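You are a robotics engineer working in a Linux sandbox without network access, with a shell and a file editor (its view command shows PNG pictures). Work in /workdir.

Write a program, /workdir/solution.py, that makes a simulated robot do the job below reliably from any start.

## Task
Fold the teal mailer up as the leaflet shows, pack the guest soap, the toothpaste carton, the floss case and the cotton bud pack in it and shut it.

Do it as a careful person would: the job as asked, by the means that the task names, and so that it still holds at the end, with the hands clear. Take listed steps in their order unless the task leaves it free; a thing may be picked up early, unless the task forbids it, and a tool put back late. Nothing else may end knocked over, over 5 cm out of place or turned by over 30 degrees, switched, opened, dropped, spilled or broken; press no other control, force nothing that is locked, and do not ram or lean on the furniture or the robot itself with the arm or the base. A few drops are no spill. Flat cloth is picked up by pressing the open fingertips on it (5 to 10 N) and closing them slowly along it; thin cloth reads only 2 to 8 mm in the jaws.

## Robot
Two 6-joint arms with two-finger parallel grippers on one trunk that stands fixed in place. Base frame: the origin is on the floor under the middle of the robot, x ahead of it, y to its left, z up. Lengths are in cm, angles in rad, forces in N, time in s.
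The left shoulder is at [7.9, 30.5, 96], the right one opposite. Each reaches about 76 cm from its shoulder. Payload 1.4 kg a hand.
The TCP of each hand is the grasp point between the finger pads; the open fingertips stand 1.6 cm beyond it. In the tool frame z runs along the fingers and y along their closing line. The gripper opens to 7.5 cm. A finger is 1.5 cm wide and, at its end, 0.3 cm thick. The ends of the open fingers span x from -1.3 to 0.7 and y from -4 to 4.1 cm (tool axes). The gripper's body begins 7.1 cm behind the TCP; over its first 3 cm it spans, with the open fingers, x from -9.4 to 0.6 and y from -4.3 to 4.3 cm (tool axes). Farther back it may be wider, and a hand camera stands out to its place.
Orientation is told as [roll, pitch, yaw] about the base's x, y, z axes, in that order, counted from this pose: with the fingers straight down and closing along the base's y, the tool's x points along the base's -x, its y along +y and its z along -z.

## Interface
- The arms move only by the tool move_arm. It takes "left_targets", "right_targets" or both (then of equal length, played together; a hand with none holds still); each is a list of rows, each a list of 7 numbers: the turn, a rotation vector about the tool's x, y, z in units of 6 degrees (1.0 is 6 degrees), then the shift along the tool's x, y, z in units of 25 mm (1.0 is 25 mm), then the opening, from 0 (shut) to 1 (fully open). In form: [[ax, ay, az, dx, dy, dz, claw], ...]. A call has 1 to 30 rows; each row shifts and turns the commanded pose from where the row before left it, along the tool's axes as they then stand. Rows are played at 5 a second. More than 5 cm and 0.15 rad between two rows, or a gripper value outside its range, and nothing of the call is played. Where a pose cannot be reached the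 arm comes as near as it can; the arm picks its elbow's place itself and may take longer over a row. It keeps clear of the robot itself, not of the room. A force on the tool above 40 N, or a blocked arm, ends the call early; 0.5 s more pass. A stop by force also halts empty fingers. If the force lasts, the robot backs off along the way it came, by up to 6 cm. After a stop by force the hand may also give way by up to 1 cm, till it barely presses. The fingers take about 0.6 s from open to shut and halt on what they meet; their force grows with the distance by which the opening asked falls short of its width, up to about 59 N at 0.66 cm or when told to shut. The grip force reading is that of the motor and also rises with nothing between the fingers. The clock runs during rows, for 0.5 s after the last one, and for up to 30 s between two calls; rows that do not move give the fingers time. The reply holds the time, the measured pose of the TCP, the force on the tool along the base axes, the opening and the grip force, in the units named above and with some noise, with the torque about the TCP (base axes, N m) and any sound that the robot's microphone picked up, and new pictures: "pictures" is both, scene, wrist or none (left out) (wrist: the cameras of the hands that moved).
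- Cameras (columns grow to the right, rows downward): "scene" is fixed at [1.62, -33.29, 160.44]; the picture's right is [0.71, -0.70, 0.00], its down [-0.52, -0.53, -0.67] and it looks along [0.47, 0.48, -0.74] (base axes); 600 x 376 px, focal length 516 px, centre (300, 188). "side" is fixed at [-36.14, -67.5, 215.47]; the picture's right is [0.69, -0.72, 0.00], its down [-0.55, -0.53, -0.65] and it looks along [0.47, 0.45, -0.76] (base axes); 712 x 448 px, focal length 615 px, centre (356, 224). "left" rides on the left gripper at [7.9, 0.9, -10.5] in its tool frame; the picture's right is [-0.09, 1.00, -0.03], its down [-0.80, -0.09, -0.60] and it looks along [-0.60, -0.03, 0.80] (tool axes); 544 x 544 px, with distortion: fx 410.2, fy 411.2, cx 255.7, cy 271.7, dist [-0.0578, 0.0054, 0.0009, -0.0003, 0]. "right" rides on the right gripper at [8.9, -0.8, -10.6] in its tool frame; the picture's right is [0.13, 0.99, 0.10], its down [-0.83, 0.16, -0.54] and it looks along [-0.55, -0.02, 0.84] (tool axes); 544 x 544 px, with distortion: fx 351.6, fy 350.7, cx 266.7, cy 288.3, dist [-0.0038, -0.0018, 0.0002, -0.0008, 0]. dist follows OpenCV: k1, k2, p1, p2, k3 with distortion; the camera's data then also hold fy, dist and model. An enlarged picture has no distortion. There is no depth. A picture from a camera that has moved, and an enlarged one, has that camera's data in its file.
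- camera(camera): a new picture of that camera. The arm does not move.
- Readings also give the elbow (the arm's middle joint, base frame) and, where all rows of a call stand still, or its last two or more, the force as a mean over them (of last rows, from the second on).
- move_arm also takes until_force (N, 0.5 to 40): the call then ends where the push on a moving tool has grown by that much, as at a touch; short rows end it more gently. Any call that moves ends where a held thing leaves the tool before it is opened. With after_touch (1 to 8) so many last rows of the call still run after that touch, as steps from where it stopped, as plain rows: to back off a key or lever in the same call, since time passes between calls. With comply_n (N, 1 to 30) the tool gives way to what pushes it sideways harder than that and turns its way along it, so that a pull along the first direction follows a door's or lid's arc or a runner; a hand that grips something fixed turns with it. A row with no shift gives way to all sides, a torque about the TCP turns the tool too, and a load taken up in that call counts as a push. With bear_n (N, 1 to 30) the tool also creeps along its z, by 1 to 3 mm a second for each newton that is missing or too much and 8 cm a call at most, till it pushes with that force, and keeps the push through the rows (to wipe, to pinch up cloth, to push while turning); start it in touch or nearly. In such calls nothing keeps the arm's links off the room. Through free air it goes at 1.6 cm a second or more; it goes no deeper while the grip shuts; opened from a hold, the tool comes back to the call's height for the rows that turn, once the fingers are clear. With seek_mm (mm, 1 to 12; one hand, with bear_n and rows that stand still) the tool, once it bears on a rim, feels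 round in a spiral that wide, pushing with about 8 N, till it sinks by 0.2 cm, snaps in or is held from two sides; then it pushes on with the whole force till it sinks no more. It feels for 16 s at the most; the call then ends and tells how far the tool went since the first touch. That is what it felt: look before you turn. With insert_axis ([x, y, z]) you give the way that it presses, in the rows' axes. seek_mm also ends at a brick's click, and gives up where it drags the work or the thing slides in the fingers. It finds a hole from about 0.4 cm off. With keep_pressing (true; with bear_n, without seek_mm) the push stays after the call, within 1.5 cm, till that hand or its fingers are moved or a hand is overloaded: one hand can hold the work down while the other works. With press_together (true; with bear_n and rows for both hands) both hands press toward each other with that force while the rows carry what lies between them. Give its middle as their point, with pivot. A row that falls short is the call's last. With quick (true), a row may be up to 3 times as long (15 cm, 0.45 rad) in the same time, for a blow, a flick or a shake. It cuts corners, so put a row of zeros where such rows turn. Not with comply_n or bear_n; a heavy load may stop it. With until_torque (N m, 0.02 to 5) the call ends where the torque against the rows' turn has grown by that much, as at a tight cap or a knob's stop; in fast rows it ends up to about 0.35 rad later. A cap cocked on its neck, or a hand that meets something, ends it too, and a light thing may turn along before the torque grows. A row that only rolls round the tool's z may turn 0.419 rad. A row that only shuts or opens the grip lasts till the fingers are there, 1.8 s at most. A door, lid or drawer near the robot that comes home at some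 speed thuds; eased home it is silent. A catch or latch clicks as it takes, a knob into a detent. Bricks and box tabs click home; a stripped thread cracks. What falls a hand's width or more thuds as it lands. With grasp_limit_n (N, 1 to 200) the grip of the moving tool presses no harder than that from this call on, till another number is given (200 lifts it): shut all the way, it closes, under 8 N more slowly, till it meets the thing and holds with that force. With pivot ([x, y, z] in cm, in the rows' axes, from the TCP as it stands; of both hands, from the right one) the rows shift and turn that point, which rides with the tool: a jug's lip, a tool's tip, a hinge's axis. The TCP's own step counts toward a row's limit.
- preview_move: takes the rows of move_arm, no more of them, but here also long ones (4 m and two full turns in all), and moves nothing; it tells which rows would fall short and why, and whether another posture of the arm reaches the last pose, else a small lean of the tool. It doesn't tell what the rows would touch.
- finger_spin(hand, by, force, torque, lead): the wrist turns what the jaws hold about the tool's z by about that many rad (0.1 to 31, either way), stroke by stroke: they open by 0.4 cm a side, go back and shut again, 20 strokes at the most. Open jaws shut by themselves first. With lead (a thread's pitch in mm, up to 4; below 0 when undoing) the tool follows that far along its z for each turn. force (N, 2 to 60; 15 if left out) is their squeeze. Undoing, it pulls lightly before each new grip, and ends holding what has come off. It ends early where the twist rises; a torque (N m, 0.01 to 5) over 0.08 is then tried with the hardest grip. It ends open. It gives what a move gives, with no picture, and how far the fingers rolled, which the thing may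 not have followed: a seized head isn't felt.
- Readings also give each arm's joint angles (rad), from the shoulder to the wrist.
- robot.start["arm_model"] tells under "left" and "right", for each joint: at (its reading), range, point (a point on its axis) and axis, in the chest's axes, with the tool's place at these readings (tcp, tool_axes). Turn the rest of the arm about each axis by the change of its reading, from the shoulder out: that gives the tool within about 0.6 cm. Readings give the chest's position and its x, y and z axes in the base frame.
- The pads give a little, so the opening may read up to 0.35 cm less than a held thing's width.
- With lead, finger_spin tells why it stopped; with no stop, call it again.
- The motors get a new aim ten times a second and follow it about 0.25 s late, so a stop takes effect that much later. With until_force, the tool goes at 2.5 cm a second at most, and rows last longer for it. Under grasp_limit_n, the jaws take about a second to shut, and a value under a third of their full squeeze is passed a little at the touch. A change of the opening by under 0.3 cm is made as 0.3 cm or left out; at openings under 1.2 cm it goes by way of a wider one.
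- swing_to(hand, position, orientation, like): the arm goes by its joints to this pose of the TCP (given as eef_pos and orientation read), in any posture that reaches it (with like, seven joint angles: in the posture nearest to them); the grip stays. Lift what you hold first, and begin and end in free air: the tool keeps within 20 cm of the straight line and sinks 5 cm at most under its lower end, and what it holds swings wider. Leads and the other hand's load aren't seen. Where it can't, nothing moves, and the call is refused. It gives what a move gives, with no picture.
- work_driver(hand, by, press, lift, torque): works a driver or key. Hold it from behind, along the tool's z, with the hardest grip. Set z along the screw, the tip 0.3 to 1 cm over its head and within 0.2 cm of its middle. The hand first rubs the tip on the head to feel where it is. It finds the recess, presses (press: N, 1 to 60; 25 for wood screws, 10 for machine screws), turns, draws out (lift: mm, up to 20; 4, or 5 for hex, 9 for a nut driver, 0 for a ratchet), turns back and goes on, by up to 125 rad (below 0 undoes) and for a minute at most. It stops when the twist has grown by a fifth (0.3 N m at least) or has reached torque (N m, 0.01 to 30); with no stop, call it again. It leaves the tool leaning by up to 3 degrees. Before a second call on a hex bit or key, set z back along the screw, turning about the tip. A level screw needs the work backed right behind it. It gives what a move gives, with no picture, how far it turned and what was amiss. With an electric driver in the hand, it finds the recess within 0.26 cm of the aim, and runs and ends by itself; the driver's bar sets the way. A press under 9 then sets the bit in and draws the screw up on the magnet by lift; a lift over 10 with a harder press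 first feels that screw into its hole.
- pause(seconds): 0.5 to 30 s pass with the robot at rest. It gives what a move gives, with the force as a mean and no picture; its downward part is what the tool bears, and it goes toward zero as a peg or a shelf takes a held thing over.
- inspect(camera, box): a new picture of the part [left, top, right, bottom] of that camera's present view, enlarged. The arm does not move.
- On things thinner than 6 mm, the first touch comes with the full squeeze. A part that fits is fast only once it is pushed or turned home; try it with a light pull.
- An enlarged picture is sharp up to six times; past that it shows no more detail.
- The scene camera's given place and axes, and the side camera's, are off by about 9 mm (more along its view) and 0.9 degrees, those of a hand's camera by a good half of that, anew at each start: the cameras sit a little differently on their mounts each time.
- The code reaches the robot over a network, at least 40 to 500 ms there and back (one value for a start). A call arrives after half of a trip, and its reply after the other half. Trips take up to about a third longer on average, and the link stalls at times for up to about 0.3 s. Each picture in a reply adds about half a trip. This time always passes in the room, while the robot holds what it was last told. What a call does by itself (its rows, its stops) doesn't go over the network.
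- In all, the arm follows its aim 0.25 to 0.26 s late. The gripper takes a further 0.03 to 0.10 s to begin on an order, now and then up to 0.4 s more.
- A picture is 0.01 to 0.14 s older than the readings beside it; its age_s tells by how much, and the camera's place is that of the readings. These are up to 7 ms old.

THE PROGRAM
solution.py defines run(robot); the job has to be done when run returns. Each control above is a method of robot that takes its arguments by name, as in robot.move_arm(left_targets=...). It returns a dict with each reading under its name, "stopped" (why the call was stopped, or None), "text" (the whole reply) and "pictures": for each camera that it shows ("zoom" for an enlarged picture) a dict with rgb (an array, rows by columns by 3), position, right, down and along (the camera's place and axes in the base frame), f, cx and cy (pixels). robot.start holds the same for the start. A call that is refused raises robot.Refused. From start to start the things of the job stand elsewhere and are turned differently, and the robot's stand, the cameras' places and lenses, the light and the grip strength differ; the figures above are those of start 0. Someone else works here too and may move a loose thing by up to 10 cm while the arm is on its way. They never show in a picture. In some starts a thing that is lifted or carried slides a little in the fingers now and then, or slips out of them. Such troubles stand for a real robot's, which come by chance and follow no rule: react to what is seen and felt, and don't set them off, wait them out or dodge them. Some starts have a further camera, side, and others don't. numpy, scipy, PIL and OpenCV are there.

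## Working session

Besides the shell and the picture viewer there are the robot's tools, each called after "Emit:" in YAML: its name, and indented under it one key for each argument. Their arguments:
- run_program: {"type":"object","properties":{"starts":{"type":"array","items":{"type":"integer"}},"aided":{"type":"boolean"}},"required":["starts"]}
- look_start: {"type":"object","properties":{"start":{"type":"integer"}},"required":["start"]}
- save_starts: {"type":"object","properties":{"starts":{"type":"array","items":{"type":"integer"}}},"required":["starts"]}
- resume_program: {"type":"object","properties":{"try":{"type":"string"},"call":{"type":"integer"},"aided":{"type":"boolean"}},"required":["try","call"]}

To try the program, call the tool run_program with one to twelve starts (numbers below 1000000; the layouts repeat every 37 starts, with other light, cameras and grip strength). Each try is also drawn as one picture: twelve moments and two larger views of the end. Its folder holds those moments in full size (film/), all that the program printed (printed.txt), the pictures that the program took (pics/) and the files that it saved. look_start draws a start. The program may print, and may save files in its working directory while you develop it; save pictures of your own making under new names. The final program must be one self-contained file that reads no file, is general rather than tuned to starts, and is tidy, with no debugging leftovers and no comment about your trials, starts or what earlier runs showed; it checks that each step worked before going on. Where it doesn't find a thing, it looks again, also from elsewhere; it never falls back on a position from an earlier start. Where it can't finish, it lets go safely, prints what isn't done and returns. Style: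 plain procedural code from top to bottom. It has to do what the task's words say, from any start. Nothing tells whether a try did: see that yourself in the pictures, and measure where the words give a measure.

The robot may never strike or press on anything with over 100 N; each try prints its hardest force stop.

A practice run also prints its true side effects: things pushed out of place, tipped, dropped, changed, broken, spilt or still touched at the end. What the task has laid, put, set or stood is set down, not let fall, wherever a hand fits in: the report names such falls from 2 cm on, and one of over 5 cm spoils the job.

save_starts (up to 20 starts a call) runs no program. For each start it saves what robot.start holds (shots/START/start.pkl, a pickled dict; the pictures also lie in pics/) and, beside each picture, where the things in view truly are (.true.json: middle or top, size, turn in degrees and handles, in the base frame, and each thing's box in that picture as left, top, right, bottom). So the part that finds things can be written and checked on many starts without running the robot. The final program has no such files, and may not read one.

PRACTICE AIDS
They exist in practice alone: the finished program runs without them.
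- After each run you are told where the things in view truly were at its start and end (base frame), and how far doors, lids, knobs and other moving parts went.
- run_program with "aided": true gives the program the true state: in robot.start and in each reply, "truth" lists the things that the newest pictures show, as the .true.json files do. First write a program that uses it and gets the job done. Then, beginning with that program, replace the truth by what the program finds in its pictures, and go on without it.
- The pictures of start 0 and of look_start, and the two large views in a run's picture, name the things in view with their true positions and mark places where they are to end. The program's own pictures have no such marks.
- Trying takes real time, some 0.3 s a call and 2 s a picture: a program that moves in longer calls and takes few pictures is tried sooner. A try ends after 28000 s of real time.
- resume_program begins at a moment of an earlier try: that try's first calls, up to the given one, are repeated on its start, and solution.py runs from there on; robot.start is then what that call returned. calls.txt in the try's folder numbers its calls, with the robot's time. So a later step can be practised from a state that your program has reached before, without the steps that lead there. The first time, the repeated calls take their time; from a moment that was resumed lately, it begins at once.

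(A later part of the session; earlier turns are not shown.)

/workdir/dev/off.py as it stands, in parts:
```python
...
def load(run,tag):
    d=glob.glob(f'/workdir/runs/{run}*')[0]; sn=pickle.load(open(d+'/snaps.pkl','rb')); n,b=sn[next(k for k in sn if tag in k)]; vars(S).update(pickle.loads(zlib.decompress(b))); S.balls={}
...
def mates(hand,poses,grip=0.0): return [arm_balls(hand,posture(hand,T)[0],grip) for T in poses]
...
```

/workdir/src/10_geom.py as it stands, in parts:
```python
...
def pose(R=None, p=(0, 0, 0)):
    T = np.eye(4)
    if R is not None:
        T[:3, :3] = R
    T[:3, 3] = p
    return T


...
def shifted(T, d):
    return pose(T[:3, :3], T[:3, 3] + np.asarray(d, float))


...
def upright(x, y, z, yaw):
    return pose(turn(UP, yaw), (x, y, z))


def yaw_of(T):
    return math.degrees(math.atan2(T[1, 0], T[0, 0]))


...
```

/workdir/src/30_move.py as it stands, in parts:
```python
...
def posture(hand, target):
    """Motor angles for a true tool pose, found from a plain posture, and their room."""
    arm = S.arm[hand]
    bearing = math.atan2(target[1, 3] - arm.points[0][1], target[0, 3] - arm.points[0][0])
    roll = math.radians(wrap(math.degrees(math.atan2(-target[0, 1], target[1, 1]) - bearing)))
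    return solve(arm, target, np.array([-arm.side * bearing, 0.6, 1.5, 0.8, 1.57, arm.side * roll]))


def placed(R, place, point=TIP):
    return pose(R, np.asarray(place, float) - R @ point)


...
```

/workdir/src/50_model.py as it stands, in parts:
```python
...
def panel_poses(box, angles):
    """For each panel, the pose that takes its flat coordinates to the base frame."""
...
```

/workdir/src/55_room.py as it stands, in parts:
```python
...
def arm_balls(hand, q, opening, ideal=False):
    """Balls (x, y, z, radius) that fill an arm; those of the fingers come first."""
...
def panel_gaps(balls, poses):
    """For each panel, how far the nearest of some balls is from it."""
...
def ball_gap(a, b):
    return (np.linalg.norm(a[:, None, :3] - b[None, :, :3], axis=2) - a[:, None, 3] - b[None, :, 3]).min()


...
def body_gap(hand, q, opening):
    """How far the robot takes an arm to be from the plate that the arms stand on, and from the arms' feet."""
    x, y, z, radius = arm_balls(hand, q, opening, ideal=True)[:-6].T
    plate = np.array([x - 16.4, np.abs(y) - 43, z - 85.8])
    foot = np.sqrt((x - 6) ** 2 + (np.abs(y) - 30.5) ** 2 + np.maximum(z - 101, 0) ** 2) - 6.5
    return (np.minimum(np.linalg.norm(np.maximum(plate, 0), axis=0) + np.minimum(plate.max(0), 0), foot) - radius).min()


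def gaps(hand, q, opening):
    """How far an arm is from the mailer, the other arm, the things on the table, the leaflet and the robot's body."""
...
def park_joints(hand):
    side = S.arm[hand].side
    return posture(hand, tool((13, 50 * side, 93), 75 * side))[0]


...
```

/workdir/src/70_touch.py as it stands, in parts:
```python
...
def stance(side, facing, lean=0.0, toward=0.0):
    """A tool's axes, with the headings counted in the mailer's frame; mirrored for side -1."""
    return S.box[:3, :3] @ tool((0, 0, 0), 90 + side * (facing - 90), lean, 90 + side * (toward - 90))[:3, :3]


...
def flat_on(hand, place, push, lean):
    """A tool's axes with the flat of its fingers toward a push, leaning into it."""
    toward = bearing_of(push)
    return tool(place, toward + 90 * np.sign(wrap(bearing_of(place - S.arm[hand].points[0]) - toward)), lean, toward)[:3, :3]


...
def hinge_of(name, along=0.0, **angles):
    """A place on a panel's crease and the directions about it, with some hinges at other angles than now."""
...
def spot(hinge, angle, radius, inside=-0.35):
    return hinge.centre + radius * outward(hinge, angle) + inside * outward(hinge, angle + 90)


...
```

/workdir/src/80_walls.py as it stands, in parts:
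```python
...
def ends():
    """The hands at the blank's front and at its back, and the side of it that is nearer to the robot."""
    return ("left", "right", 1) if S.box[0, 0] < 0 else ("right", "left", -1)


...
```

```bash
cd /workdir && cat dev/off.py; cat src/64_track.py; cat > dev/p1.py <<'E'
exec(open('/workdir/dev/off.py').read())
load('110_start32','fold the front wall#1')
S.pin=None; S.balls={'left':arm_balls('left',park_joints('left'),0.4)}
print(S.box[:3,3],yaw_of(S.box),S.gauge)
for box in (S.box, upright(39.9+S.gauge[0],5.7+S.gauge[1],S.box[2,3],-176)):
  S.box=box
  for ang in (dict(back=88,lid=-22,flap=72),dict(back=90.7,lid=-21.3,flap=70.2),dict(back=92,lid=-20,flap=72),dict(back=87,lid=-10,flap=72)):
    S.angles|=ang
    front,back,near=ends()
    T=shifted(placed(stance(near,175,20,190),at(4*near,1.7,0.45)),UP)
    for b in (5,0):
        B=T@pose(p=(0,0,-b)); q,room=posture(back,B)
        pg=panel_gaps(arm_balls(back,q,0)[:-6],panel_poses(S.box,S.angles))
        print(ang,b,T[:3,3],round(room,2),gaps(back,q,0),{k:round(v,1) for k,v in pg.items() if v<2})
E
python dev/p1.py
```

```text
import sys,glob,pickle,zlib,itertools
RESUME=STOP=None
exec(''.join(open(f).read() for f in sorted(glob.glob('/workdir/src/*.py'))))
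def load(run,tag):
    d=glob.glob(f'/workdir/runs/{run}*')[0]; sn=pickle.load(open(d+'/snaps.pkl','rb')); n,b=sn[next(k for k in sn if tag in k)]; vars(S).update(pickle.loads(zlib.decompress(b))); S.balls={}
def score(hand,T,states,skip=('floor',),grip=0.0,mate=None):
    q,room=posture(hand,T)
    if room<0: return -9,room,''
    b=arm_balls(hand,q,grip); best=(99,'')
    nf=2*len(FINGER_BALLS)
    for a in states:
        P_=panel_poses(S.box,a)
        g=panel_gaps(b[:-6],{k:v for k,v in P_.items() if k not in skip}); g.update({k+'*':v for k,v in panel_gaps(b[nf:-6],{k:v for k,v in P_.items() if k in skip}).items()})
        k=min(g,key=g.get)
        if g[k]<best[0]: best=(g[k],k)
    t=(b[nf:,2]-b[nf:,3]).min()-S.table
    if t<best[0]: best=(t,'table')
    t=body_gap(hand,q,grip)
    if t<best[0]: best=(t,'trunk')
    if mate is not None:
        t=min(ball_gap(b,m) for m in mate)
        if t<best[0]: best=(t,'mate')
    return best[0],room,best[1]
def search(hand,tips,states,skip=('floor',),facings=range(0,360,20),leans=(0,15,25,35,45),towards=range(0,360,30),top=8,**k):
    out=[]
    for tip in tips:
        for f in facings:
            for l in leans:
                for t in (towards if l else (0,)):
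                    g,room,w=score(hand,mt(*tip,f,l,t),states,skip,**k)
                    if room>0.15: out.append((round(float(g),1),round(float(room),2),w,tip,f,l,t))
    out.sort(reverse=True)
    for o in out[:top]: print(o)
def mates(hand,poses,grip=0.0): return [arm_balls(hand,posture(hand,T)[0],grip) for T in poses]
def sc(hand,T,states,**k):
    g,r,w=score(hand,T,states,**k); return f'{g:.1f}/{r:.2f}/{w}'
# ---------------------------------------------------------------- seeing how the mailer stands and is folded

def descendants(name):
    return [name] + [d for child, panel in PANELS.items() if panel.parent == name for d in descendants(child)]


def panel_edges():
    """Points on all cut edges and creases, and a raster of the flat blank that tells each place's panel."""
    rows, raster = [], np.full((480, 430), 255, np.uint8)
    for k, (name, panel) in enumerate(PANELS.items()):
        cv2.fillPoly(raster, [np.round((panel.outline + (24, 13)) * 10).astype(np.int32)[:, ::-1]], k)
        for p, n in zip(*border(panel.outline)):
            if not is_tab(p) and not any(o.parent == name and within(o.outline, p + 0.4 * n) for o in PANELS.values()):
                rows.append((p, n, k, panel.parent is not None and n @ panel.way < -0.99))
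    points, out, panel, crease = map(np.array, zip(*rows))
    moves = {name: np.isin(panel, [list(PANELS).index(d) for d in descendants(name)]) for name in PANELS}
    return SimpleNamespace(points=points, out=out, panel=panel, crease=crease, moves=moves, raster=raster)


EDGES = panel_edges()


def edges_in(view, box, angles, chosen=EDGES.moves["floor"]):
    """Those of some edge points that a view should show: their places, pixels, outward normals and weights."""
    poses, eye = np.array(list(panel_poses(box, angles).values())), view.camera[:3, 3]
    bent = np.abs([angles[name] for name in PANELS])[EDGES.panel] > 35
    index = np.flatnonzero(chosen & (bent | ~EDGES.crease))
    T = poses[EDGES.panel[index]]
    X = np.einsum("nij,nj->ni", T[:, :3, :3], EDGES.points[index]) + T[:, :3, 3]
    out = np.einsum("nij,nj->ni", T[:, :3, :3], EDGES.out[index])
    facing = np.sum((eye - X) * T[:, :3, 2], 1) / np.linalg.norm(eye - X, axis=1)
    X = X + HALF * np.sign(facing)[:, None] * (T[:, :3, 2] - EDGES.crease[index, None] * out)
    near, far = ((Y - poses[:, None, :3, 3]) @ poses[:, :3, :3] for Y in (X - 0.1 * out, eye))
    share = near[..., 2:] / (near[..., 2:] - far[..., 2:] + 1e-9)
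    cell = np.clip((near + share * (far - near))[..., :2] * 10 + (240, 130), 0, (479, 429)).astype(int)
    covered = ((share[..., 0] > 0) & (share[..., 0] < 1) & (EDGES.raster[cell[..., 0], cell[..., 1]] == np.arange(len(poses))[:, None])).any(0)
    uv, normals = edge_normals(view.lens, view.camera, X, np.cross(T[:, :3, 2], out), out)
    k = ~covered & (np.abs(facing) > 0.08) & ((X - eye) @ view.camera[:3, 2] > 4) & (sample(view.blocked, uv, 1.0) == 0)
    weight = np.minimum(1, np.abs(facing) / 0.3) * np.where(EDGES.crease[index], 0.5, 1)
    return SimpleNamespace(index=index[k], places=X[k], uv=uv[k], normals=normals[k], weight=weight[k])


def edge_evidence(view, edges, reach):
    """For each edge point, how far outward the best end of a teal face lies within some pixels, and how clear it is."""
    t = np.arange(-reach - 2.5, reach + 2.6)
    uv = edges.uv[:, None] + t[None, :, None] * edges.normals[:, None]
    teal, light, free = sample(view.teal, uv), sample(view.light, uv), sample(view.blocked, uv, 1.0) == 0
    steps = (np.maximum(0, teal[:, :-3] - teal[:, 3:]) / 0.3 + np.abs(light[:, :-3] - light[:, 3:]) / 0.2) * teal[:, :-3] * free[:, 3:]
    t, k = t[:-3] + 1.5, np.arange(len(uv))
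    i = 1 + np.argmax((steps * (1 - 0.45 * (t / reach) ** 2))[:, 1:-1], 1)
    a, b, c = steps[k, i - 1], steps[k, i], steps[k, i + 1]
    return t[i] + np.clip(0.5 * (a - c) / np.minimum(a - 2 * b + c, -1e-6), -1, 1), np.tanh(b * b), teal[:, 0] + ~free[:, 0]


def agreement(views, box, angles, chosen, reach):
    """How well some edges agree with the views, and how many of their points these show."""
    score = count = 0.0
    for view in views:
        edges = edges_in(view, box, angles, chosen)
        shift, clear, teal = edge_evidence(view, edges, reach)
        score += edges.weight @ (clear * (1 - 0.5 * (shift / reach) ** 2) - 0.3 - 0.7 * (teal < 0.3))
        count += edges.weight.sum()
    return score, count


def panel_hulls(box):
    return [apply(T, np.pad(PANELS[name].outline, ((0, 0), (0, 1)))) for name, T in panel_poses(box, S.angles).items()]


def search_place(views, distance, degrees):
    """The pose within some distance and turn at which the mailer's silhouette fits the teal in the views best."""
    steps = np.arange(-distance, distance + 0.1, 1.0)
    shifts, best = np.array([(a, b, 0) for a in steps for b in steps]), (-np.inf, None)
    votes = [cv2.GaussianBlur((2 * view.teal - 1) * (1 - view.blocked), (0, 0), 4) for view in views]
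    for yaw in np.linspace(-degrees, degrees, 1 + 2 * math.ceil(degrees / 4)):
        box, scores = S.box @ pose(turn(UP, yaw)), -0.2 * np.linalg.norm(shifts, axis=1)
        hulls = panel_hulls(box)
        for view, vote in zip(views, votes):
            edges = edges_in(SimpleNamespace(lens=view.lens, camera=view.camera, blocked=0 * vote), box, S.angles)
            k = np.flatnonzero(~hidden(cover(view.lens, view.camera, hulls, 0), edges.uv + 10 * edges.normals))[::2]
            uv = project(view.lens, view.camera, edges.places[k] + shifts[:, None])
            scores = scores + (sample(vote, uv - 8 * edges.normals[k]) - sample(vote, uv + 8 * edges.normals[k])).sum(1)
        best = max(best, (scores.max(), shifted(box, shifts[scores.argmax()])), key=lambda b: b[0])
    return best[1]


def search_angle(views, box, angles, name, spread, before):
    """The angle of a hinge that the views agree with best, given how far it may be from the expected one or from the one before."""
    def doubt(a):
        return min(4 * abs((a - S.angles[name]) / spread) ** 1.5, 6 + 4 * abs((a - before) / spread) ** 1.5)

    def merit(a):  # the lid may have turned on the back wall, so it counts only where it agrees
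        trial, lid = angles | {name: a}, EDGES.moves["lid"] & (name == "back")
        beyond = max(0, agreement(views, box, trial, lid, 6)[0]) if lid.any() else 0
        return agreement(views, box, trial, EDGES.moves[name] & ~lid, 6)[0] + beyond - doubt(a)

    step = 3 if name in ("back", "lid") or "outer" in name else 5
    trials = [a for a in S.angles[name] + step * np.arange(-60, 61) if -50 < a < 175 and doubt(a) < 16]
    return max(trials, key=merit)


def refine(views, box, angles, spreads, reaches):
    """Fit the mailer's pose, its hinges and small corrections of the cameras to the edges in the views."""
    names = list(PANELS)[1:]
    prior = np.concatenate([[2.0, 2.0, 6.0], [spreads[name] for name in names]] + [view.doubt for view in views]) ** -2.0
    total = np.zeros(len(prior))
    for reach in reaches:
        information, pull, poses = np.diag(prior), -prior * total, panel_poses(box, angles)
        for v, view in enumerate(views):
            edges = edges_in(view, box, angles)
            shift, clear, _ = edge_evidence(view, edges, reach)
            X, J = edges.places, np.zeros((len(shift), len(prior)))
            slope = np.array([np.sum((project(view.lens, view.camera, X + d) - edges.uv) * edges.normals, 1) for d in 0.01 * np.eye(3)]).T / 0.01
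            J[:, :2], J[:, 2] = slope[:, :2], np.radians(np.cross(X - box[:3, 3], slope)[:, 2])
            for j, name in enumerate(names):
                centre, axis = apply(poses[name], PANELS[name].crease), poses[name][:3, :3] @ cross(PANELS[name].way, UP)
                J[:, 3 + j] = np.radians(np.cross(X - centre, slope) @ axis) * EDGES.moves[name][edges.index]
            J[:, 19 + 6 * v:25 + 6 * v] = -np.c_[slope, np.cross(X - view.camera[:3, 3], slope)]
            weight = 0.1 * edges.weight * clear / (1 + (2.5 * shift / reach) ** 2)
            information, pull = information + J.T @ (J * weight[:, None]), pull + J.T @ (weight * shift)
        step = np.linalg.solve(information, pull)
        total += step
        box = upright(box[0, 3] + step[0], box[1, 3] + step[1], box[2, 3], yaw_of(box) + step[2])
        angles = angles | {name: angles[name] + d for name, d in zip(names, step[3:])}
        for view, d in zip(views, step[19:].reshape(-1, 6)):
            view.camera = pose(rot(d[3:]) @ view.camera[:3, :3], view.camera[:3, 3] + d[:3])
    return box, angles


def fit_mailer(views, box, folded):
    """The pose and the angles found from a guess of the pose, and how well they agree with the views."""
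    views = [SimpleNamespace(**vars(view)) for view in views]
    spreads = {name: 40.0 if name in folded else 8.0 if name in S.loose else 0.7 for name in PANELS}
    angles = dict(S.angles)
    for reaches in ((12, 9, 6), (6, 4, 3, 3)):
        for name in PANELS:
            if spreads[name] > 1:
                angles[name] = search_angle(views, box, angles, name, spreads[name], folded.get(name, S.angles[name]))
        box, angles = refine(views, box, angles, spreads, reaches)
    score, count = agreement(views, box, angles, EDGES.moves["floor"], 3)
    return score / (count + 20), box, angles


def interpret(views, folded, moved):
    fits = [fit_mailer(views, search_place(views, moved, 3 * moved) if moved else S.box, folded)]
    if fits[0][0] < 0.3:
        fits.append(fit_mailer(views, search_place(views, 12, 40), folded))
    return max(fits, key=lambda fit: fit[0])


def sight(name, wanted):
    """How much a camera would see of the mailer, above all of some panels."""
    lens, camera = camera_of(name)
    edges = edges_in(SimpleNamespace(lens=lens, camera=camera, blocked=robot_mask(name, lens, camera).astype(np.float32)), S.box, S.angles)
    return 0.1 * edges.weight.sum() + sum(min(30, edges.weight @ EDGES.moves[panel][edges.index]) for panel in wanted)


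def mailer_view(name, margin=0.0):
    """A view of the mailer, with how far its camera may be from where it is reckoned to be."""
    corners = np.vstack(panel_hulls(S.box))
    centre = (corners.min(0) + corners.max(0)) / 2
    view = take_view(name, centre, np.linalg.norm(corners - centre, axis=1).max() + 2 + margin)
    view.doubt = np.repeat([0.12, 0.005] if name in HANDS else [0.3, 0.002], 3)
    return view


def is_pinning(hand):
    return S.pin is not None and S.pin.hand == hand


def stand_over(hand, target, distance):
    """Bring a free hand to where its camera sees a place; tell whether there was such a pose."""
    for share in (1, 0.72):
        for facing, lean in ((0, None), (0, 20), (30, 15), (-30, 15), (0, 40), (70, 0), (-70, 0)):
            T = vantage(hand, target, share * distance, facing * S.arm[hand].side, lean)
            if fits(hand, T, 1.0, ROOMY):
                travel(hand, posture(hand, T)[0], rest=2)
                return True
    return False


def look(expected=None, moved=0, by=()):
    """See how the mailer stands and is folded. expected holds the angles that the hinges last worked on should have,
    moved tells how far it may have slid, and the hands named in by go to where they see it well."""
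    folded = {name: S.angles[name] for name in expected or {}}
    S.angles |= expected or {}
    S.loose |= set(folded)
    wanted = list(folded) or ["floor"]
    centre = np.mean([hull.mean(0) for name, hull in zip(PANELS, panel_hulls(S.box)) if name in ("floor", "back", *wanted[:2])], 0)
    by = [hand for hand in by if stand_over(hand, centre, 40)]
    sights = {name: sight(name, wanted) + 25 * (name in by) for name in usable_cameras() if not is_pinning(name)}
    order = sorted(sights, key=sights.get, reverse=True)
    views = [mailer_view(name, moved) for name in order[:3] if sights[name] >= 0.4 * sights[order[0]]]
    fit = interpret(views, folded, moved)
    for hand in HANDS:
        if fit[0] < 0.25 and hand not in by and not is_pinning(hand) and not S.held and stand_over(hand, centre, 45):
            views.append(mailer_view(hand))
            fit = interpret(views, folded, moved)
    if fit[0] < 0.15:
        raise Failed("the mailer is not seen as it should be")
    S.things |= {name: fit[1] @ inv(S.box) @ T for name, T in S.things.items() if S.latched and is_inside(name)}
    S.box, S.angles = fit[1:]


[39.74  7.81 73.66] 179.6204800926247 [1.19 0.68 0.06]
{'back': 88, 'lid': -22, 'flap': 72} 5 [35.11  6.05 76.44] 0.86 [ 0.38 24.91  3.8  21.46  3.25] {'flap': np.float64(0.4)}
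{'back': 88, 'lid': -22, 'flap': 72} 0 [35.11  6.05 76.44] 0.98 [ 0.24 26.84 -0.88 19.75  3.83] {'floor': np.float64(1.3), 'lid': np.float64(0.9), 'flap': np.float64(0.2), 'right wing': np.float64(1.9)}
{'back': 90.7, 'lid': -21.3, 'flap': 70.2} 5 [35.11  6.05 76.44] 0.86 [-0.57 24.91  3.8  21.46  3.25] {'lid': np.float64(1.8), 'flap': np.float64(-0.6), 'right wing': np.float64(1.9)}
{'back': 90.7, 'lid': -21.3, 'flap': 70.2} 0 [35.11  6.05 76.44] 0.98 [-0.78 26.84 -0.88 19.75  3.83] {'floor': np.float64(1.3), 'lid': np.float64(0.4), 'flap': np.float64(-0.8), 'right wing': np.float64(1.6)}
{'back': 92, 'lid': -20, 'flap': 72} 5 [35.11  6.05 76.44] 0.86 [-1.46 24.91  3.8  21.46  3.25] {'lid': np.float64(1.3), 'flap': np.float64(-1.5), 'right wing': np.float64(1.4)}
{'back': 92, 'lid': -20, 'flap': 72} 0 [35.11  6.05 76.44] 0.98 [-1.65 26.84 -0.88 19.75  3.83] {'floor': np.float64(1.3), 'back': np.float64(2.0), 'lid': np.float64(0.1), 'flap': np.float64(-1.7), 'right wing': np.float64(1.4)}
{'back': 87, 'lid': -10, 'flap': 72} 5 [35.11  6.05 76.44] 0.86 [-2.15 24.91  3.8  21.46  3.25] {'lid': np.float64(0.9), 'flap': np.float64(-2.2), 'right wing': np.float64(1.1)}
{'back': 87, 'lid': -10, 'flap': 72} 0 [35.11  6.05 76.44] 0.98 [-2.29 26.84 -0.88 19.75  3.83] {'floor': np.float64(1.3), 'lid': np.float64(0.1), 'flap': np.float64(-2.3), 'right wing': np.float64(1.5)}
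{'back': 88, 'lid': -22, 'flap': 72} 5 [36.61  4.28 76.44] 0.91 [ 0.38 28.08  3.8  19.94  4.55] {'flap': np.float64(0.4)}
{'back': 88, 'lid': -22, 'flap': 72} 0 [36.61  4.28 76.44] 1.02 [ 0.24 29.78 -0.89 18.26  5.31] {'floor': np.float64(1.3), 'lid': np.float64(0.9), 'flap': np.float64(0.2), 'right wing': np.float64(1.9)}
{'back': 90.7, 'lid': -21.3, 'flap': 70.2} 5 [36.61  4.28 76.44] 0.91 [-0.57 28.08  3.8  19.94  4.55] {'lid': np.float64(1.8), 'flap': np.float64(-0.6), 'right wing': np.float64(1.9)}
{'back': 90.7, 'lid': -21.3, 'flap': 70.2} 0 [36.61  4.28 76.44] 1.02 [-0.79 29.78 -0.89 18.26  5.31] {'floor': np.float64(1.3), 'lid': np.float64(0.4), 'flap': np.float64(-0.8), 'right wing': np.float64(1.6)}
{'back': 92, 'lid': -20, 'flap': 72} 5 [36.61  4.28 76.44] 0.91 [-1.47 28.08  3.8  19.94  4.55] {'lid': np.float64(1.3), 'flap': np.float64(-1.5), 'right wing': np.float64(1.3)}
{'back': 92, 'lid': -20, 'flap': 72} 0 [36.61  4.28 76.44] 1.02 [-1.66 29.78 -0.89 18.26  5.31] {'floor': np.float64(1.3), 'back': np.float64(1.9), 'lid': np.float64(0.1), 'flap': np.float64(-1.7), 'right wing': np.float64(1.4)}
{'back': 87, 'lid': -10, 'flap': 72} 5 [36.61  4.28 76.44] 0.91 [-2.16 28.08  3.8  19.94  4.55] {'lid': np.float64(0.9), 'flap': np.float64(-2.2), 'right wing': np.float64(1.1)}
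{'back': 87, 'lid': -10, 'flap': 72} 0 [36.61  4.28 76.44] 1.02 [-2.29 29.78 -0.89 18.26  5.31] {'floor': np.float64(1.3), 'lid': np.float64(0.1), 'flap': np.float64(-2.3), 'right wing': np.float64(1.5)}
```

```bash
cd /workdir && cat > dev/p2.py <<'E'
exec(open('/workdir/dev/off.py').read())
out=[]
for d in sorted(glob.glob('/workdir/runs/*/snaps.pkl')):
    r=d.split('/')[-2]
    if int(r[:3])<80: continue
    try: load(r,'fold the front wall#1')
    except StopIteration: continue
    a=S.angles
    front,back,near=ends(); S.pin=None; S.balls={front:arm_balls(front,park_joints(front),0.4)}
    T=shifted(placed(stance(near,175,20,190),at(4*near,1.7,0.45)),UP)
    q,room=posture(back,T@pose(p=(0,0,-5)))
    out.append((round(gaps(back,q,0)[0],1),r,round(a['back']),round(a['lid']),round(a['back']+a['lid']),round(a['flap']),round(a['front']),near))
out.sort()
for o in out[:25]+out[-5:]: print(*o)
print(len(out))
E
python dev/p2.py; nproc
```

```text
0.2 087_start90 86 -17 68 71 6 1
0.2 102_start88 91 -25 66 71 6 -1
0.5 082_start6 90 -25 65 71 11 1
0.5 095_start87 85 -21 63 79 5 1
0.6 083_start51 86 -22 64 74 5 -1
0.6 110_start32 88 -22 66 68 5 1
0.6 110_start69 90 -26 64 72 5 1
0.7 095_start84 86 -20 65 71 7 1
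0.7 102_start80 86 -21 65 74 6 1
0.8 082_start13 84 -20 64 74 7 1
0.8 082_start3 84 -19 65 71 4 1
0.8 082_start7 88 -23 65 68 5 1
0.8 083_start39 85 -21 63 74 6 -1
0.8 083_start48 89 -24 65 66 7 1
0.8 083_start53 88 -23 64 72 7 1
0.8 087_start85 86 -21 65 70 5 1
0.8 095_start77 85 -21 65 71 13 1
0.8 103_start118 87 -23 64 72 5 1
0.8 103_start123 83 -17 66 73 13 1
0.8 103_start125 87 -22 65 71 6 -1
0.9 082_start10 86 -22 64 71 7 1
0.9 082_start15 84 -19 65 72 6 1
0.9 083_start40 83 -19 64 74 6 1
0.9 083_start46 85 -21 64 73 6 -1
0.9 087_start74 83 -18 65 72 6 1
1.3 095_start78 83 -18 65 67 10 -1
1.3 095_start86 84 -21 63 72 6 1
1.3 106_start63 86 -20 66 63 6 1
1.4 087_start75 82 -17 65 67 6 1
1.6 087_start49 84 -18 65 63 5 1
84
2
```

```bash
cd /workdir && cat > dev/p3.py <<'E'
exec(open('/workdir/dev/off.py').read())
load(sys.argv[1],'fold the front wall#1')
front,back,near=ends(); S.pin=None
S.angles|=dict(back=87,lid=-22,flap=72,front=6)
hinge=hinge_of("front",2.5*near); R=flat_on(front,spot(hinge,0,4),-hinge.flat,48)
M=mates(front,[placed(R,spot(hinge,a,4.7)) for a in (100,125,150)])
out=[]
def ev(f,l,t,x,y):
    T=placed(stance(near,f,l,t),at(x*near,y,0.45)); q,room=posture(back,T)
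    if room<0.2: return None
    b=arm_balls(back,q,0); b5=arm_balls(back,posture(back,shifted(T,UP)@pose(p=(0,0,-5)))[0],0)
    g=[min(min(v for k,v in panel_gaps(bb[:-6],panel_poses(S.box,S.angles|dict(back=bk,lid=ld))).items() if k!='floor') for bb in (b,b5)) for bk,ld in ((87,-22),(91,-21),(92,-17))]
    pg=panel_gaps(b[:-6],panel_poses(S.box,S.angles|dict(front=151)))
    fr=min(pg['front'],pg['left front ear'],pg['right front ear'])
    return [round(float(v),1) for v in (*g,fr,min(ball_gap(b,m) for m in M),body_gap(back,q,0))]
print('now',ev(175,20,190,4,1.7))
for f in (155,165,175,185,195):
  for l in (20,26,32,38):
    for t in (180,190,200,210):
      for x,y in ((4,1.7),(5.5,1.7)):
        e=ev(f,l,t,x,y)
        if e: out.append((min(e[1],e[3],e[4]-1.5,e[5]-1),e,f,l,t,x,y))
out.sort(reverse=True)
for o in out[:25]: print(o)
for t in (190,195,200,205,210,220): print(t,ev(175,20,t,4,1.7), ev(175,23,t,4,1.7))
E
python dev/p3.py 110_start32; python dev/p3.py 102_start88 | (head -8; tail -6)
```

```text
now [0.7, -0.9, -2.2, 1.4, 3.1, 3.8]
(0.7000000000000002, [1.4, 0.8, -0.4, 1.2, 2.2, 3.8], 185, 20, 180, 4, 1.7)
(0.5, [1.3, 0.7, -0.4, 1.2, 2.0, 2.9], 185, 26, 180, 4, 1.7)
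(0.5, [1.1, 0.5, -0.1, 1.1, 2.1, 2.2], 185, 32, 180, 4, 1.7)
(0.4, [0.9, 0.4, 0.0, 0.9, 2.4, 1.6], 185, 38, 180, 4, 1.7)
(0.3999999999999999, [1.4, 0.8, -0.4, 1.2, 1.9, 2.3], 185, 20, 180, 5.5, 1.7)
(0.3999999999999999, [1.3, 0.7, -0.3, 1.2, 2.1, 1.4], 185, 26, 180, 5.5, 1.7)
(0.2, [0.8, 0.2, -0.9, 1.1, 1.8, 1.8], 195, 26, 190, 5.5, 1.7)
(0.2, [0.7, 0.2, -0.4, 1.0, 3.1, 1.6], 175, 38, 180, 4, 1.7)
(0.10000000000000009, [0.8, 0.2, -1.0, 1.1, 1.6, 3.3], 195, 26, 190, 4, 1.7)
(0.1, [1.1, 0.1, -1.2, 1.2, 3.2, 2.3], 175, 20, 180, 5.5, 1.7)
(0.1, [1.1, 0.1, -1.2, 1.2, 2.9, 3.8], 175, 20, 180, 4, 1.7)
(0.1, [0.9, 0.1, -0.7, 1.1, 3.0, 2.2], 175, 32, 180, 4, 1.7)
(0.0, [1.4, 0.8, 0.5, 0.9, 1.7, 1.0], 195, 32, 180, 5.5, 1.7)
(0.0, [1.3, 0.7, 0.4, 0.9, 1.5, 1.8], 195, 38, 180, 4, 1.7)
(0.0, [1.0, 0.0, -1.0, 1.2, 3.3, 1.4], 175, 26, 180, 5.5, 1.7)
(0.0, [1.0, 0.0, -1.1, 1.2, 3.0, 2.9], 175, 26, 180, 4, 1.7)
(-0.1, [0.5, -0.1, -0.5, 1.1, 2.6, 1.1], 195, 32, 190, 5.5, 1.7)
(-0.1, [0.5, -0.1, -0.9, 1.1, 2.0, 2.5], 195, 32, 190, 4, 1.7)
(-0.10000000000000009, [1.1, 0.4, -0.8, 1.0, 1.4, 4.1], 195, 20, 190, 4, 1.7)
(-0.19999999999999996, [1.1, 0.4, -0.8, 1.0, 1.3, 2.7], 195, 20, 190, 5.5, 1.7)
(-0.2, [0.8, -0.2, -1.5, 1.3, 2.8, 3.9], 185, 20, 190, 4, 1.7)
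(-0.2, [0.8, -0.2, -1.5, 1.3, 2.6, 2.4], 185, 20, 190, 5.5, 1.7)
(-0.3, [0.5, -0.3, -0.9, 1.0, 3.3, 1.8], 165, 38, 180, 4, 1.7)
(-0.30000000000000004, [1.1, 0.6, -0.1, 1.1, 2.5, 0.7], 185, 32, 180, 5.5, 1.7)
(-0.30000000000000004, [0.9, 0.1, -0.6, 1.1, 3.4, 0.7], 175, 32, 180, 5.5, 1.7)
190 [0.7, -0.9, -2.2, 1.4, 3.1, 3.8] [0.5, -1.0, -2.2, 1.4, 3.1, 3.4]
195 [0.1, -1.4, -2.5, 1.4, 3.2, 3.9] [-0.1, -1.6, -2.5, 1.5, 3.2, 3.4]
200 [-0.4, -1.9, -2.8, 1.5, 3.2, 4.0] [-0.6, -2.0, -2.8, 1.5, 3.3, 3.5]
205 [-0.9, -2.2, -3.0, 1.6, 3.3, 4.1] [-1.1, -2.3, -3.1, 1.6, 3.3, 3.6]
210 [-1.3, -2.4, -3.2, 1.7, 3.3, 4.2] [-1.6, -2.6, -3.2, 1.7, 3.4, 3.8]
220 [-1.9, -2.9, -3.0, 1.8, 3.4, 4.5] [-2.1, -3.1, -3.3, 1.9, 3.5, 4.2]
now [0.6, -0.9, -2.2, 1.4, 3.1, 5.8]
(0.7, [1.4, 0.7, -0.4, 1.3, 2.2, 6.0], 185, 20, 180, 4, 1.7)
(0.6, [1.3, 0.6, -0.3, 1.2, 2.1, 3.6], 185, 26, 180, 5.5, 1.7)
(0.6, [1.2, 0.6, 0.3, 0.9, 2.5, 2.6], 195, 38, 180, 5.5, 1.7)
(0.5, [1.3, 0.7, -0.4, 1.2, 2.0, 5.0], 185, 26, 180, 4, 1.7)
(0.5, [1.1, 0.5, -0.1, 1.1, 2.5, 2.8], 185, 32, 180, 5.5, 1.7)
(0.4, [1.1, 0.4, -0.1, 1.1, 2.1, 4.3], 185, 32, 180, 4, 1.7)
(0.4, [0.9, 0.4, 0.0, 1.0, 2.4, 3.6], 185, 38, 180, 4, 1.7)
```

```bash
cd /workdir && cat src/82_sides.py src/83_pack.py src/84_lid.py
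```

```text
# ---------------------------------------------------------------- the ears and the side walls
# The mailer faces the robot from here on, so each hand has one side of it.

def hold_floor(hand):
    side = S.arm[hand].side
    pin(hand, (side, 80, 35, 55), (-5 * side, 0, 0.45), 14)


def fold_ear(hand, wall):
    hold_floor(other(hand))
    name, side = f"{hand} {wall} ear", -S.arm[hand].side
    hinge, angle = hinge_of(name, 7.6 if wall == "back" else -7.6), min(S.angles[name], -10 if wall == "back" else -40)
    level = SimpleNamespace(**vars(hinge) | {"normal": unit(hinge.normal * (1, 1, 0))})  # outside of a leaning wall, its ear's way dips to the table
    stances = ((90 - stretch(), 140), (50, 40), (180 - stretch(), 105)) if wall == "back" else ((170, 165), (40, 28), (145, 200))

    def axes(a):
        return stance(side, *[np.interp(a, (0, 160), pair) for pair in stances])

    def aim(a, share):
        return pushing(hand, hinge if a > 0 else level, axes(a), a, 4.5, share, -0.55)

    reach(hand, placed(axes(angle), spot(level, angle, 4.5, -2.0 - 0.02 * stretch())), 0.0, 4)
    go(hand, aim(angle - 5, 0), *[aim(a, 1.1) for a in span(angle, 172)], pace=0.7, rest=4)
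    if S.angles[name] > 60:
        call("pause", seconds=10)
    go(hand, *[aim(a, 0) for a in span(170, 70)], pace=1.2)
    withdraw(hand, 5)
    look({name: 95})


def square_wall(hand, wall):
    """Set a wall upright by its ear."""
    side, end, before = -S.arm[hand].side, 1 if wall == "back" else -1, min(S.angles[wall], 86)
    hinge, T = hinge_of(wall), placed(stance(side, 90, 35 + 10 * end, 90), at(9.85 * side, 2.2 * end, 3.2))
    reach(hand, swung(hinge, before - 90) @ T, 0.4, 5)
    set_grip(hand, 0.0, grasp_limit_n=8)
    go(hand, *[swung(hinge, a - 90) @ T for a in span(before, 92)], bearing_on(hand, swung(hinge, 4) @ T, -2 * UP), pace=0.4, rest=2)
    if wall == "front":  # with its ear down on the floor it leans in, where the side's rim would catch on it
        T = swung(hinge, -3.5) @ where(hand)
        go(hand, T, pace=0.4)
        settle(hand, T, 0.12, 4)
    let_go(hand)
    look({wall: 88})


def rolling(hand, turned):
    """Aim and opening of a hand whose inner pad has turned the inner wall so far, while its outer pad backs the outer wall."""
    side = -S.arm[hand].side
    hinge = hinge_of(hand + " outer", np.interp(turned, (150, 230), (-0.3, 0.4)))
    outer = min(90, turned - 20)
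    rim = outer + np.interp(turned - outer, (20, 60, 125), (8, 35, 96))
    radius = np.interp(turned, (30, 70, 150, 185, 238), (4.5, 2.1, 2.1, 2.6, 5.3))
    place = spot(hinge, turned, radius, -HALF) + 6.09 * outward(hinge, outer) + 0.68 * outward(hinge, rim)
    lean, forward = np.interp(turned, (110, 180, 225, 240), (48, 30, 10, 0)), np.interp(turned, (60, 150, 230), (0, 20, 30))
    R = S.box[:3, :3] @ turn((0, side, 0), lean) @ tool((0, 0, 0), 90, forward, 90)[:3, :3]
    gap = (np.interp(turned, (112, 130, 170, 197), (2.5, 2.0, 1.8, HALF)) + (hinge.centre - place) @ hinge.flat) / math.cos(math.radians(lean))
    gap = min(gap, 7.5) if turned > 112 else np.interp(turned, (75, 108), (0, 5.2))
    pad = np.array([TIP[0], side * gap / 2, TIP[2]])
    force = np.interp(turned, (100, 118, 200, 238), (1.4, 4.0, 4.0, 1.0)) * outward(hinge, turned + 90) - np.interp(turned, (180, 210, 238), (0, 3, 1)) * hinge.flat
    force += np.interp(turned, (115, 140, 200, 225), (0, 2.5, 2.5, 0)) * outward(hinge, turned)  # a pull toward the free edge bends the rim first
    return bearing_on(hand, placed(R, place, pad), force, pad), gap / 7.5


def side_edge(hand):
    """Distance and angle of a side's free edge from the floor's crease."""
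    return polar(hinge_of(hand + " outer"), apply(panel_poses(S.box, S.angles)[hand + " inner"], (-23.2 * S.arm[hand].side, 0, 0)))


def lift_side(hand):
    hold_floor(other(hand))
    S.angles[hand + " inner"] = sprung(0.63 * prise(hand, hinge_of(hand + " rim"), 6.74, 10, 42, 2))
    S.loose.add(hand + " inner")
    look()


def roll_over(hand):
    """Raise a side wall and roll it over the ears, till the fingers stand on either side of it."""
    side, hinge, (radius, angle) = -S.arm[hand].side, hinge_of(hand + " outer", -0.3), side_edge(hand)
    panels = descendants(hand + " outer")
    half_rolled = sum(S.angles[name] for name in panels) > 130
    aims, openings = zip(*[rolling(hand, a) for a in span(202 if half_rolled else 30, 240, 8)])
    if half_rolled:
        R, outer, pad = rolling(hand, 100)[0][:3, :3], S.angles[hand + " outer"], TIP - (0, 3.75 * side, 0)
        reach(hand, placed(R, spot(hinge, outer, 5, -0.9), pad), 1.0, 3)
        go(hand, *[bearing_on(hand, placed(R, spot(hinge, a, 5, -HALF), pad), 2 * outward(hinge, a + 90), pad) for a in span(outer, 90)], pace=0.8)
    elif angle < 30:
        slip_under(hand, hinge, stance(side, 90, 48, 180), angle, radius)
    else:
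        reach(hand, aims[0], 0.0, 2)
    S.angles |= dict.fromkeys(panels, 60.0)
    S.loose |= set(panels)
    with suppress(Failed):  # the wall may shut with a jerk, which stops the move
        go(hand, *aims, grip=openings, pace=0.8, rest=1)
    if np.linalg.norm(tip_of(hand) - at(9 * side, 0.3, 1.9)) > 2:
        raise Failed("the fingers do not go down beside the wall")


def squeeze_wall(hand):
    """Squeeze a rolled wall's tabs across the floor, then stroke them down into their slots with a light grip."""
    side = -S.arm[hand].side
    R = stance(side, 90, 30, 90)
    go(S.pin.hand, bearing_on(S.pin.hand, S.pin.pose, -6 * UP), pace=1.0)
    for squeeze in (12, 24, 36, 200, 200):
        with suppress(Failed):
            go(hand, placed(R, at((10.48 - min(width(hand), 2.8) / 2) * side, 0.4, 1.2)), grip=0.0, rest=2, grasp_limit_n=squeeze)
        if width(hand) < 0.95:
            break
    go(S.pin.hand, braced(0 * UP), pace=1.0)
    T = placed(R, at(10.05 * side, 0.4, 1.2))
    go(hand, T, grasp_limit_n=5, rest=2)
    for force, push in ((10, 0), (15, 3), (22, 6), (28, 8), (28, 8)):  # an outward push puts the friction on the inner wall
        go(hand, bearing_on(hand, T, push * side * S.box[:3, 0] - force * UP), pace=0.5, rest=2)
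        if S.clicks:
            return
        T = placed(R, at(10.05 * side, 0.4, 2.2))
        go(hand, where(hand))
        set_grip(hand, 1.25 / 7.5, grasp_limit_n=200)
        go(hand, shifted(T, 0.4 * UP), pace=0.5)
        set_grip(hand, 0.85 / 7.5)


def roll_side(hand):
    """Roll a side wall in and press it till its tabs click."""
    hold_floor(other(hand))
    for wall, least in (("back", 180), ("front", 180), ("back", 83), ("front", 83)):
        if not S.latched and S.angles[hand + " outer"] < 25 and S.angles[wall] < least:
            square_wall(hand, wall)
    roll_over(hand)
    squeeze_wall(hand)
    let_go(hand, 0.4, 7)
    rolled = dict.fromkeys(descendants(hand + " outer"), 90.0)
    look(rolled, by=[hand])
    if S.angles[hand + " outer"] > (70 if S.clicks else 82):
        S.angles |= rolled
        press_rim(hand)
        if S.clicks:
            locked = rolled | dict.fromkeys(("front", "back", hand + " front ear", hand + " back ear"), 90.0)
            S.angles, S.loose, S.latched, S.clicks = S.angles | locked, S.loose - set(locked), S.latched | {hand}, 0


def hold_rim(hand):
    side = S.arm[hand].side
    pin(hand, (side, 90, 52, 0), (-10 * side, 0, 6.45), 15)


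def press_rim(hand):
    """Feel for the top of a rolled wall and press it home."""
    side = -S.arm[hand].side
    for x in (9.9, 10.4, 9.3):
        T = placed(stance(side, 180, 20, 90), at(x * side, 0, 6.6))
        reach(hand, shifted(T, UP), 0.0, 2)
        go(hand, T, bearing_on(hand, T, -5 * UP), pace=0.5, rest=1)
        if tip_of(hand)[2] > S.table + 6.05:
            go(hand, bearing_on(hand, T, -12 * UP), bearing_on(hand, T, -25 * UP), pace=0.7, rest=1)
            go(hand, bearing_on(hand, T, -10 * UP), T, shifted(T, 3 * UP), pace=1)
            return
        go(hand, shifted(T, 3 * UP), pace=1)


# ---------------------------------------------------------------- packing

SLOTS = {"guest soap": (-4.2, 2.8), "toothpaste carton": (-2.8, -2.3), "floss case": (5.2, -2.2), "cotton bud pack": (3.8, 3.2)}
CLEAR_FLOOR = np.array([(-8.6, -4.9), (8.6, 6.4)])  # what the lid's wings and flap leave free
PACKING_REACH = 46.5  # a mailer that has crept farther ahead is drawn back first


def overhang(name, T):
    """How far a thing at a pose reaches out of the clear floor, along the mailer's x and y."""
    corners = apply(inv(S.box), corners_of(name, T))[:, :2]
    return np.minimum(corners.min(0) - CLEAR_FLOOR[0], 0) + np.maximum(corners.max(0) - CLEAR_FLOOR[1], 0)


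def is_packed(name):
    return np.abs(overhang(name, S.things[name])).max() <= 0.3 * min(3, S.tried.count(name))


def is_inside(name):
    return (np.abs(apply(inv(S.box), S.things[name][:3, 3])[:2]) < (10, 6)).all()


def free_slot(name):
    """Where in the mailer a thing is to lie: in its slot, else on free floor, else on the other things."""
    half = np.array(THINGS[name][:2]) / 2
    others = [apply(inv(S.box), corners_of(n, T))[:, :2] for n, T in S.things.items() if n != name and is_inside(n)]

    def overlap(place):
        return sum(np.maximum(0, np.minimum(c.max(0), place + half) - np.maximum(c.min(0), place - half)).prod() for c in others)

    places = [np.array((x, y)) for x in np.linspace(half[0] - 7.9, 7.9 - half[0], 15) for y in np.linspace(half[1] - 4.2, 5 - half[1], 9)]
    best = min([np.array(SLOTS[name])] + places, key=lambda place: overlap(place) + 0.6 * np.linalg.norm(place - SLOTS[name]))
    return (*best, HALF) if overlap(best) < 6 else (*max(places, key=overlap), HALF + 2)


def slot_pose(hand, name):
    """The pose in which a hand sets a thing down: heading away from that hand's side,
    and tilted on its lower edge so that the fingers stay off the wall beside it."""
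    place, half = free_slot(name), THINGS[name][1] / 2
    tilt = np.interp(place[1] + half, (2, 5), (0, 17)) + np.interp(place[1] - half, (-3.6, -2), (-6, 0))
    edge = np.array([0, -np.sign(tilt) * half, 0])
    return S.box @ pose(turn((1, 0, 0), tilt), edge + place) @ upright(*-edge, 90 - 90 * S.arm[hand].side)


def put_in(hand, name):
    slot = slot_pose(hand, name)
    beside = upright(*at(-20 * S.arm[hand].side, 0, 3.5), yaw_of(slot))
    above = upright(*at((inv(S.box) @ slot)[0, 3], 0, 8.5), yaw_of(slot))
    carry_to(beside)
    bring(shifted(beside, 5 * UP), above, slot @ pose(p=(0, 0, 6)), slot @ pose(p=(0, 0, 2.8)), pace=2.0)
    settle(hand, slot @ pose(p=(0, 0, 2.8)) @ S.held.grip)
    bring(shifted(slot, -0.1 * UP), pace=0.5)
    settle(hand, slot @ S.held.grip, 0.3, 1)
    release(0.9)
    look(by=[hand])
    sight_thing(hand, name)


def pack(name):
    hand, grip = nearest_hands(name)[0], grip_on(name, 20)
    unpin()
    park(other(hand))
    look(by=[hand])
    if is_inside(name):
        shift = S.box[:3, :2] @ -overhang(name, S.things[name])
        S.tried.append(name)
        hold_rim(other(hand))
        if not drag(hand, name, shift + unit(shift)):
            raise Failed(f"the {name} lies in the way of the lid")
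    elif S.box[0, 3] > max(PACKING_REACH, S.work_x + 1):
        hold_front(hand)
    elif abs(S.things[name][1, 3] - S.box[1, 3]) < 19 or not face_grip(hand, name, grip):
        set_aside(name)
    elif pick(hand, name, grip):
        put_in(hand, name)


# ---------------------------------------------------------------- the lid

def hold_front(hand):
    """Take the front wall, slide the mailer to the working pose and hold it down there."""
    side = S.arm[hand].side
    grip = inv(S.box) @ placed(stance(side, 0, 20, 0), at(-3 * side, -5.9, 3.4))
    reach(hand, S.box @ grip, 0.35, 6)
    set_grip(hand, 0.0, grasp_limit_n=50)
    S.box = work_pose()
    go(hand, shifted(S.box @ grip, 0.3 * UP), S.box @ grip, pace=0.7, rest=1)
    go(hand, bearing_on(hand, S.box @ grip, -12 * UP), pace=0.7, rest=1)
    S.pin = SimpleNamespace(hand=hand, pose=S.box @ grip, force=0)
    look(moved=2, by=[other(hand)])


def fold_wing(hand):
    unpin()
    park(hand)
    hold_front(other(hand))
    name, side = hand + " wing", -S.arm[hand].side
    angle, lid = S.angles[name], S.angles["lid"]

    def hinge(a):  # the lid gives way, too; the push begins near its crease so that it gives less than the wing
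        return hinge_of(name, np.interp(a, (40, 100), (17.0, 17.8)), lid=lid + np.interp(a, (0, 12, 25, 60, 90, 150), (0, 18, 18, 12, 4, -12)))

    def axes(a):
        return stance(side, *[np.interp(a, (40, 165), pair) for pair in ((135 - stretch(), 60), (60, 60), (180 - stretch(), 133))])

    def aim(a, share):
        return pushing(hand, hinge(a), axes(a), a, np.interp(a, (20, 70), (3.8, 4.4)), share, -0.6)

    reach(hand, placed(axes(angle), spot(hinge_of(name, 17.4), angle, 3.8, -2.2)), 0.0, 3)
    go(hand, aim(angle - 5, 0), *[aim(a, 1.1) for a in span(angle, 178)], pace=0.7, rest=4)
    go(hand, *[aim(a, 0) for a in span(178, 62)], pace=1.2)
    withdraw(hand, 5)
    look({name: 94, "lid": lid})


def crease_lid(hand):
    hold_rim(other(hand))
    side, hinge, angle = -S.arm[hand].side, hinge_of("lid"), S.angles["lid"]

    def axes(a):
        return stance(side, *[np.interp(a, (-20, 60), pair) for pair in ((160, 165), (55, 35), (165, 140))])

    reach(hand, placed(axes(angle), spot(hinge, angle, 9.5, -2.2)), 0.0, 4)
    go(hand, *[pushing(hand, hinge, axes(a), a, 9.5, 1.1) for a in span(angle, 80)], pace=1.2, rest=1)
    call("pause", seconds=10)
    go(hand, *[pushing(hand, hinge, axes(a), a, 9.5, 0) for a in span(80, 25)], pace=1.5)
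    withdraw(hand, 5)
    look({"lid": 47})


def straddle(hand, on_lid, in_front):
    """Pose and opening of a hand with its fingertips at two places."""
    y = unit(on_lid - in_front) * S.arm[hand].side
    x = turn(y, -30) @ (-S.arm[hand].side * S.box[:3, 0])
    return placed(np.c_[x, y, cross(x, y)], (on_lid + in_front) / 2), min(1.0, np.linalg.norm(on_lid - in_front) / 7.5)


def lid_and_flap(lid, flap, inside=-0.2):
    return spot(hinge_of("lid"), lid, 7.9, inside - 0.1), spot(hinge_of("flap", lid=lid), flap, 3.5, inside)


def tuck_flap(hand):
    """Curl the flap under with a pinch, lead it in behind the front wall and follow the lid down with one fingertip."""
    hold_rim(other(hand))
    lid, flap = S.angles["lid"], S.angles["flap"]
    reach(hand, *straddle(hand, *lid_and_flap(lid, flap, -1.0)), 3)
    for angles in ((lid, flap), (lid + 2, 92), (max(lid + 3, 52), 114), (63, 114), (70, 109)):
        lead(hand, *straddle(hand, *lid_and_flap(*angles)))
    for lid, height in ((71, 7.2), (87, 5.2)):
        lead(hand, *straddle(hand, lid_and_flap(lid, 90)[0], at(0, -7.3, height)))
    withdraw(hand, 5)
    look({"lid": 85, "flap": 92}, by=[hand])


def press_lid(hand):
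    hold_rim(other(hand))
    side, hinge, angle = -S.arm[hand].side, hinge_of("lid"), S.angles["lid"]
    R = stance(side, 170, 25, 130)
    reach(hand, placed(R, spot(hinge, angle, 10.2, -2)), 0.0, 3)
    go(hand, *[pushing(hand, hinge, R, a, 10.2, 1.5) for a in span(angle, 90)], pushing(hand, hinge, R, 90, 10.2, 6), pace=0.7, rest=1)
    call("pause", seconds=20)
    go(hand, *[pushing(hand, hinge, R, a, 10.2, 0) for a in (92, 75)], pace=0.7)
    withdraw(hand, 5)
    unpin()
    S.angles["lid"] = 90
    park(other(hand))
    look({"lid": 90, "flap": 90}, by=[hand])
    if S.angles["lid"] > 87:
        S.latched.add("lid")
```

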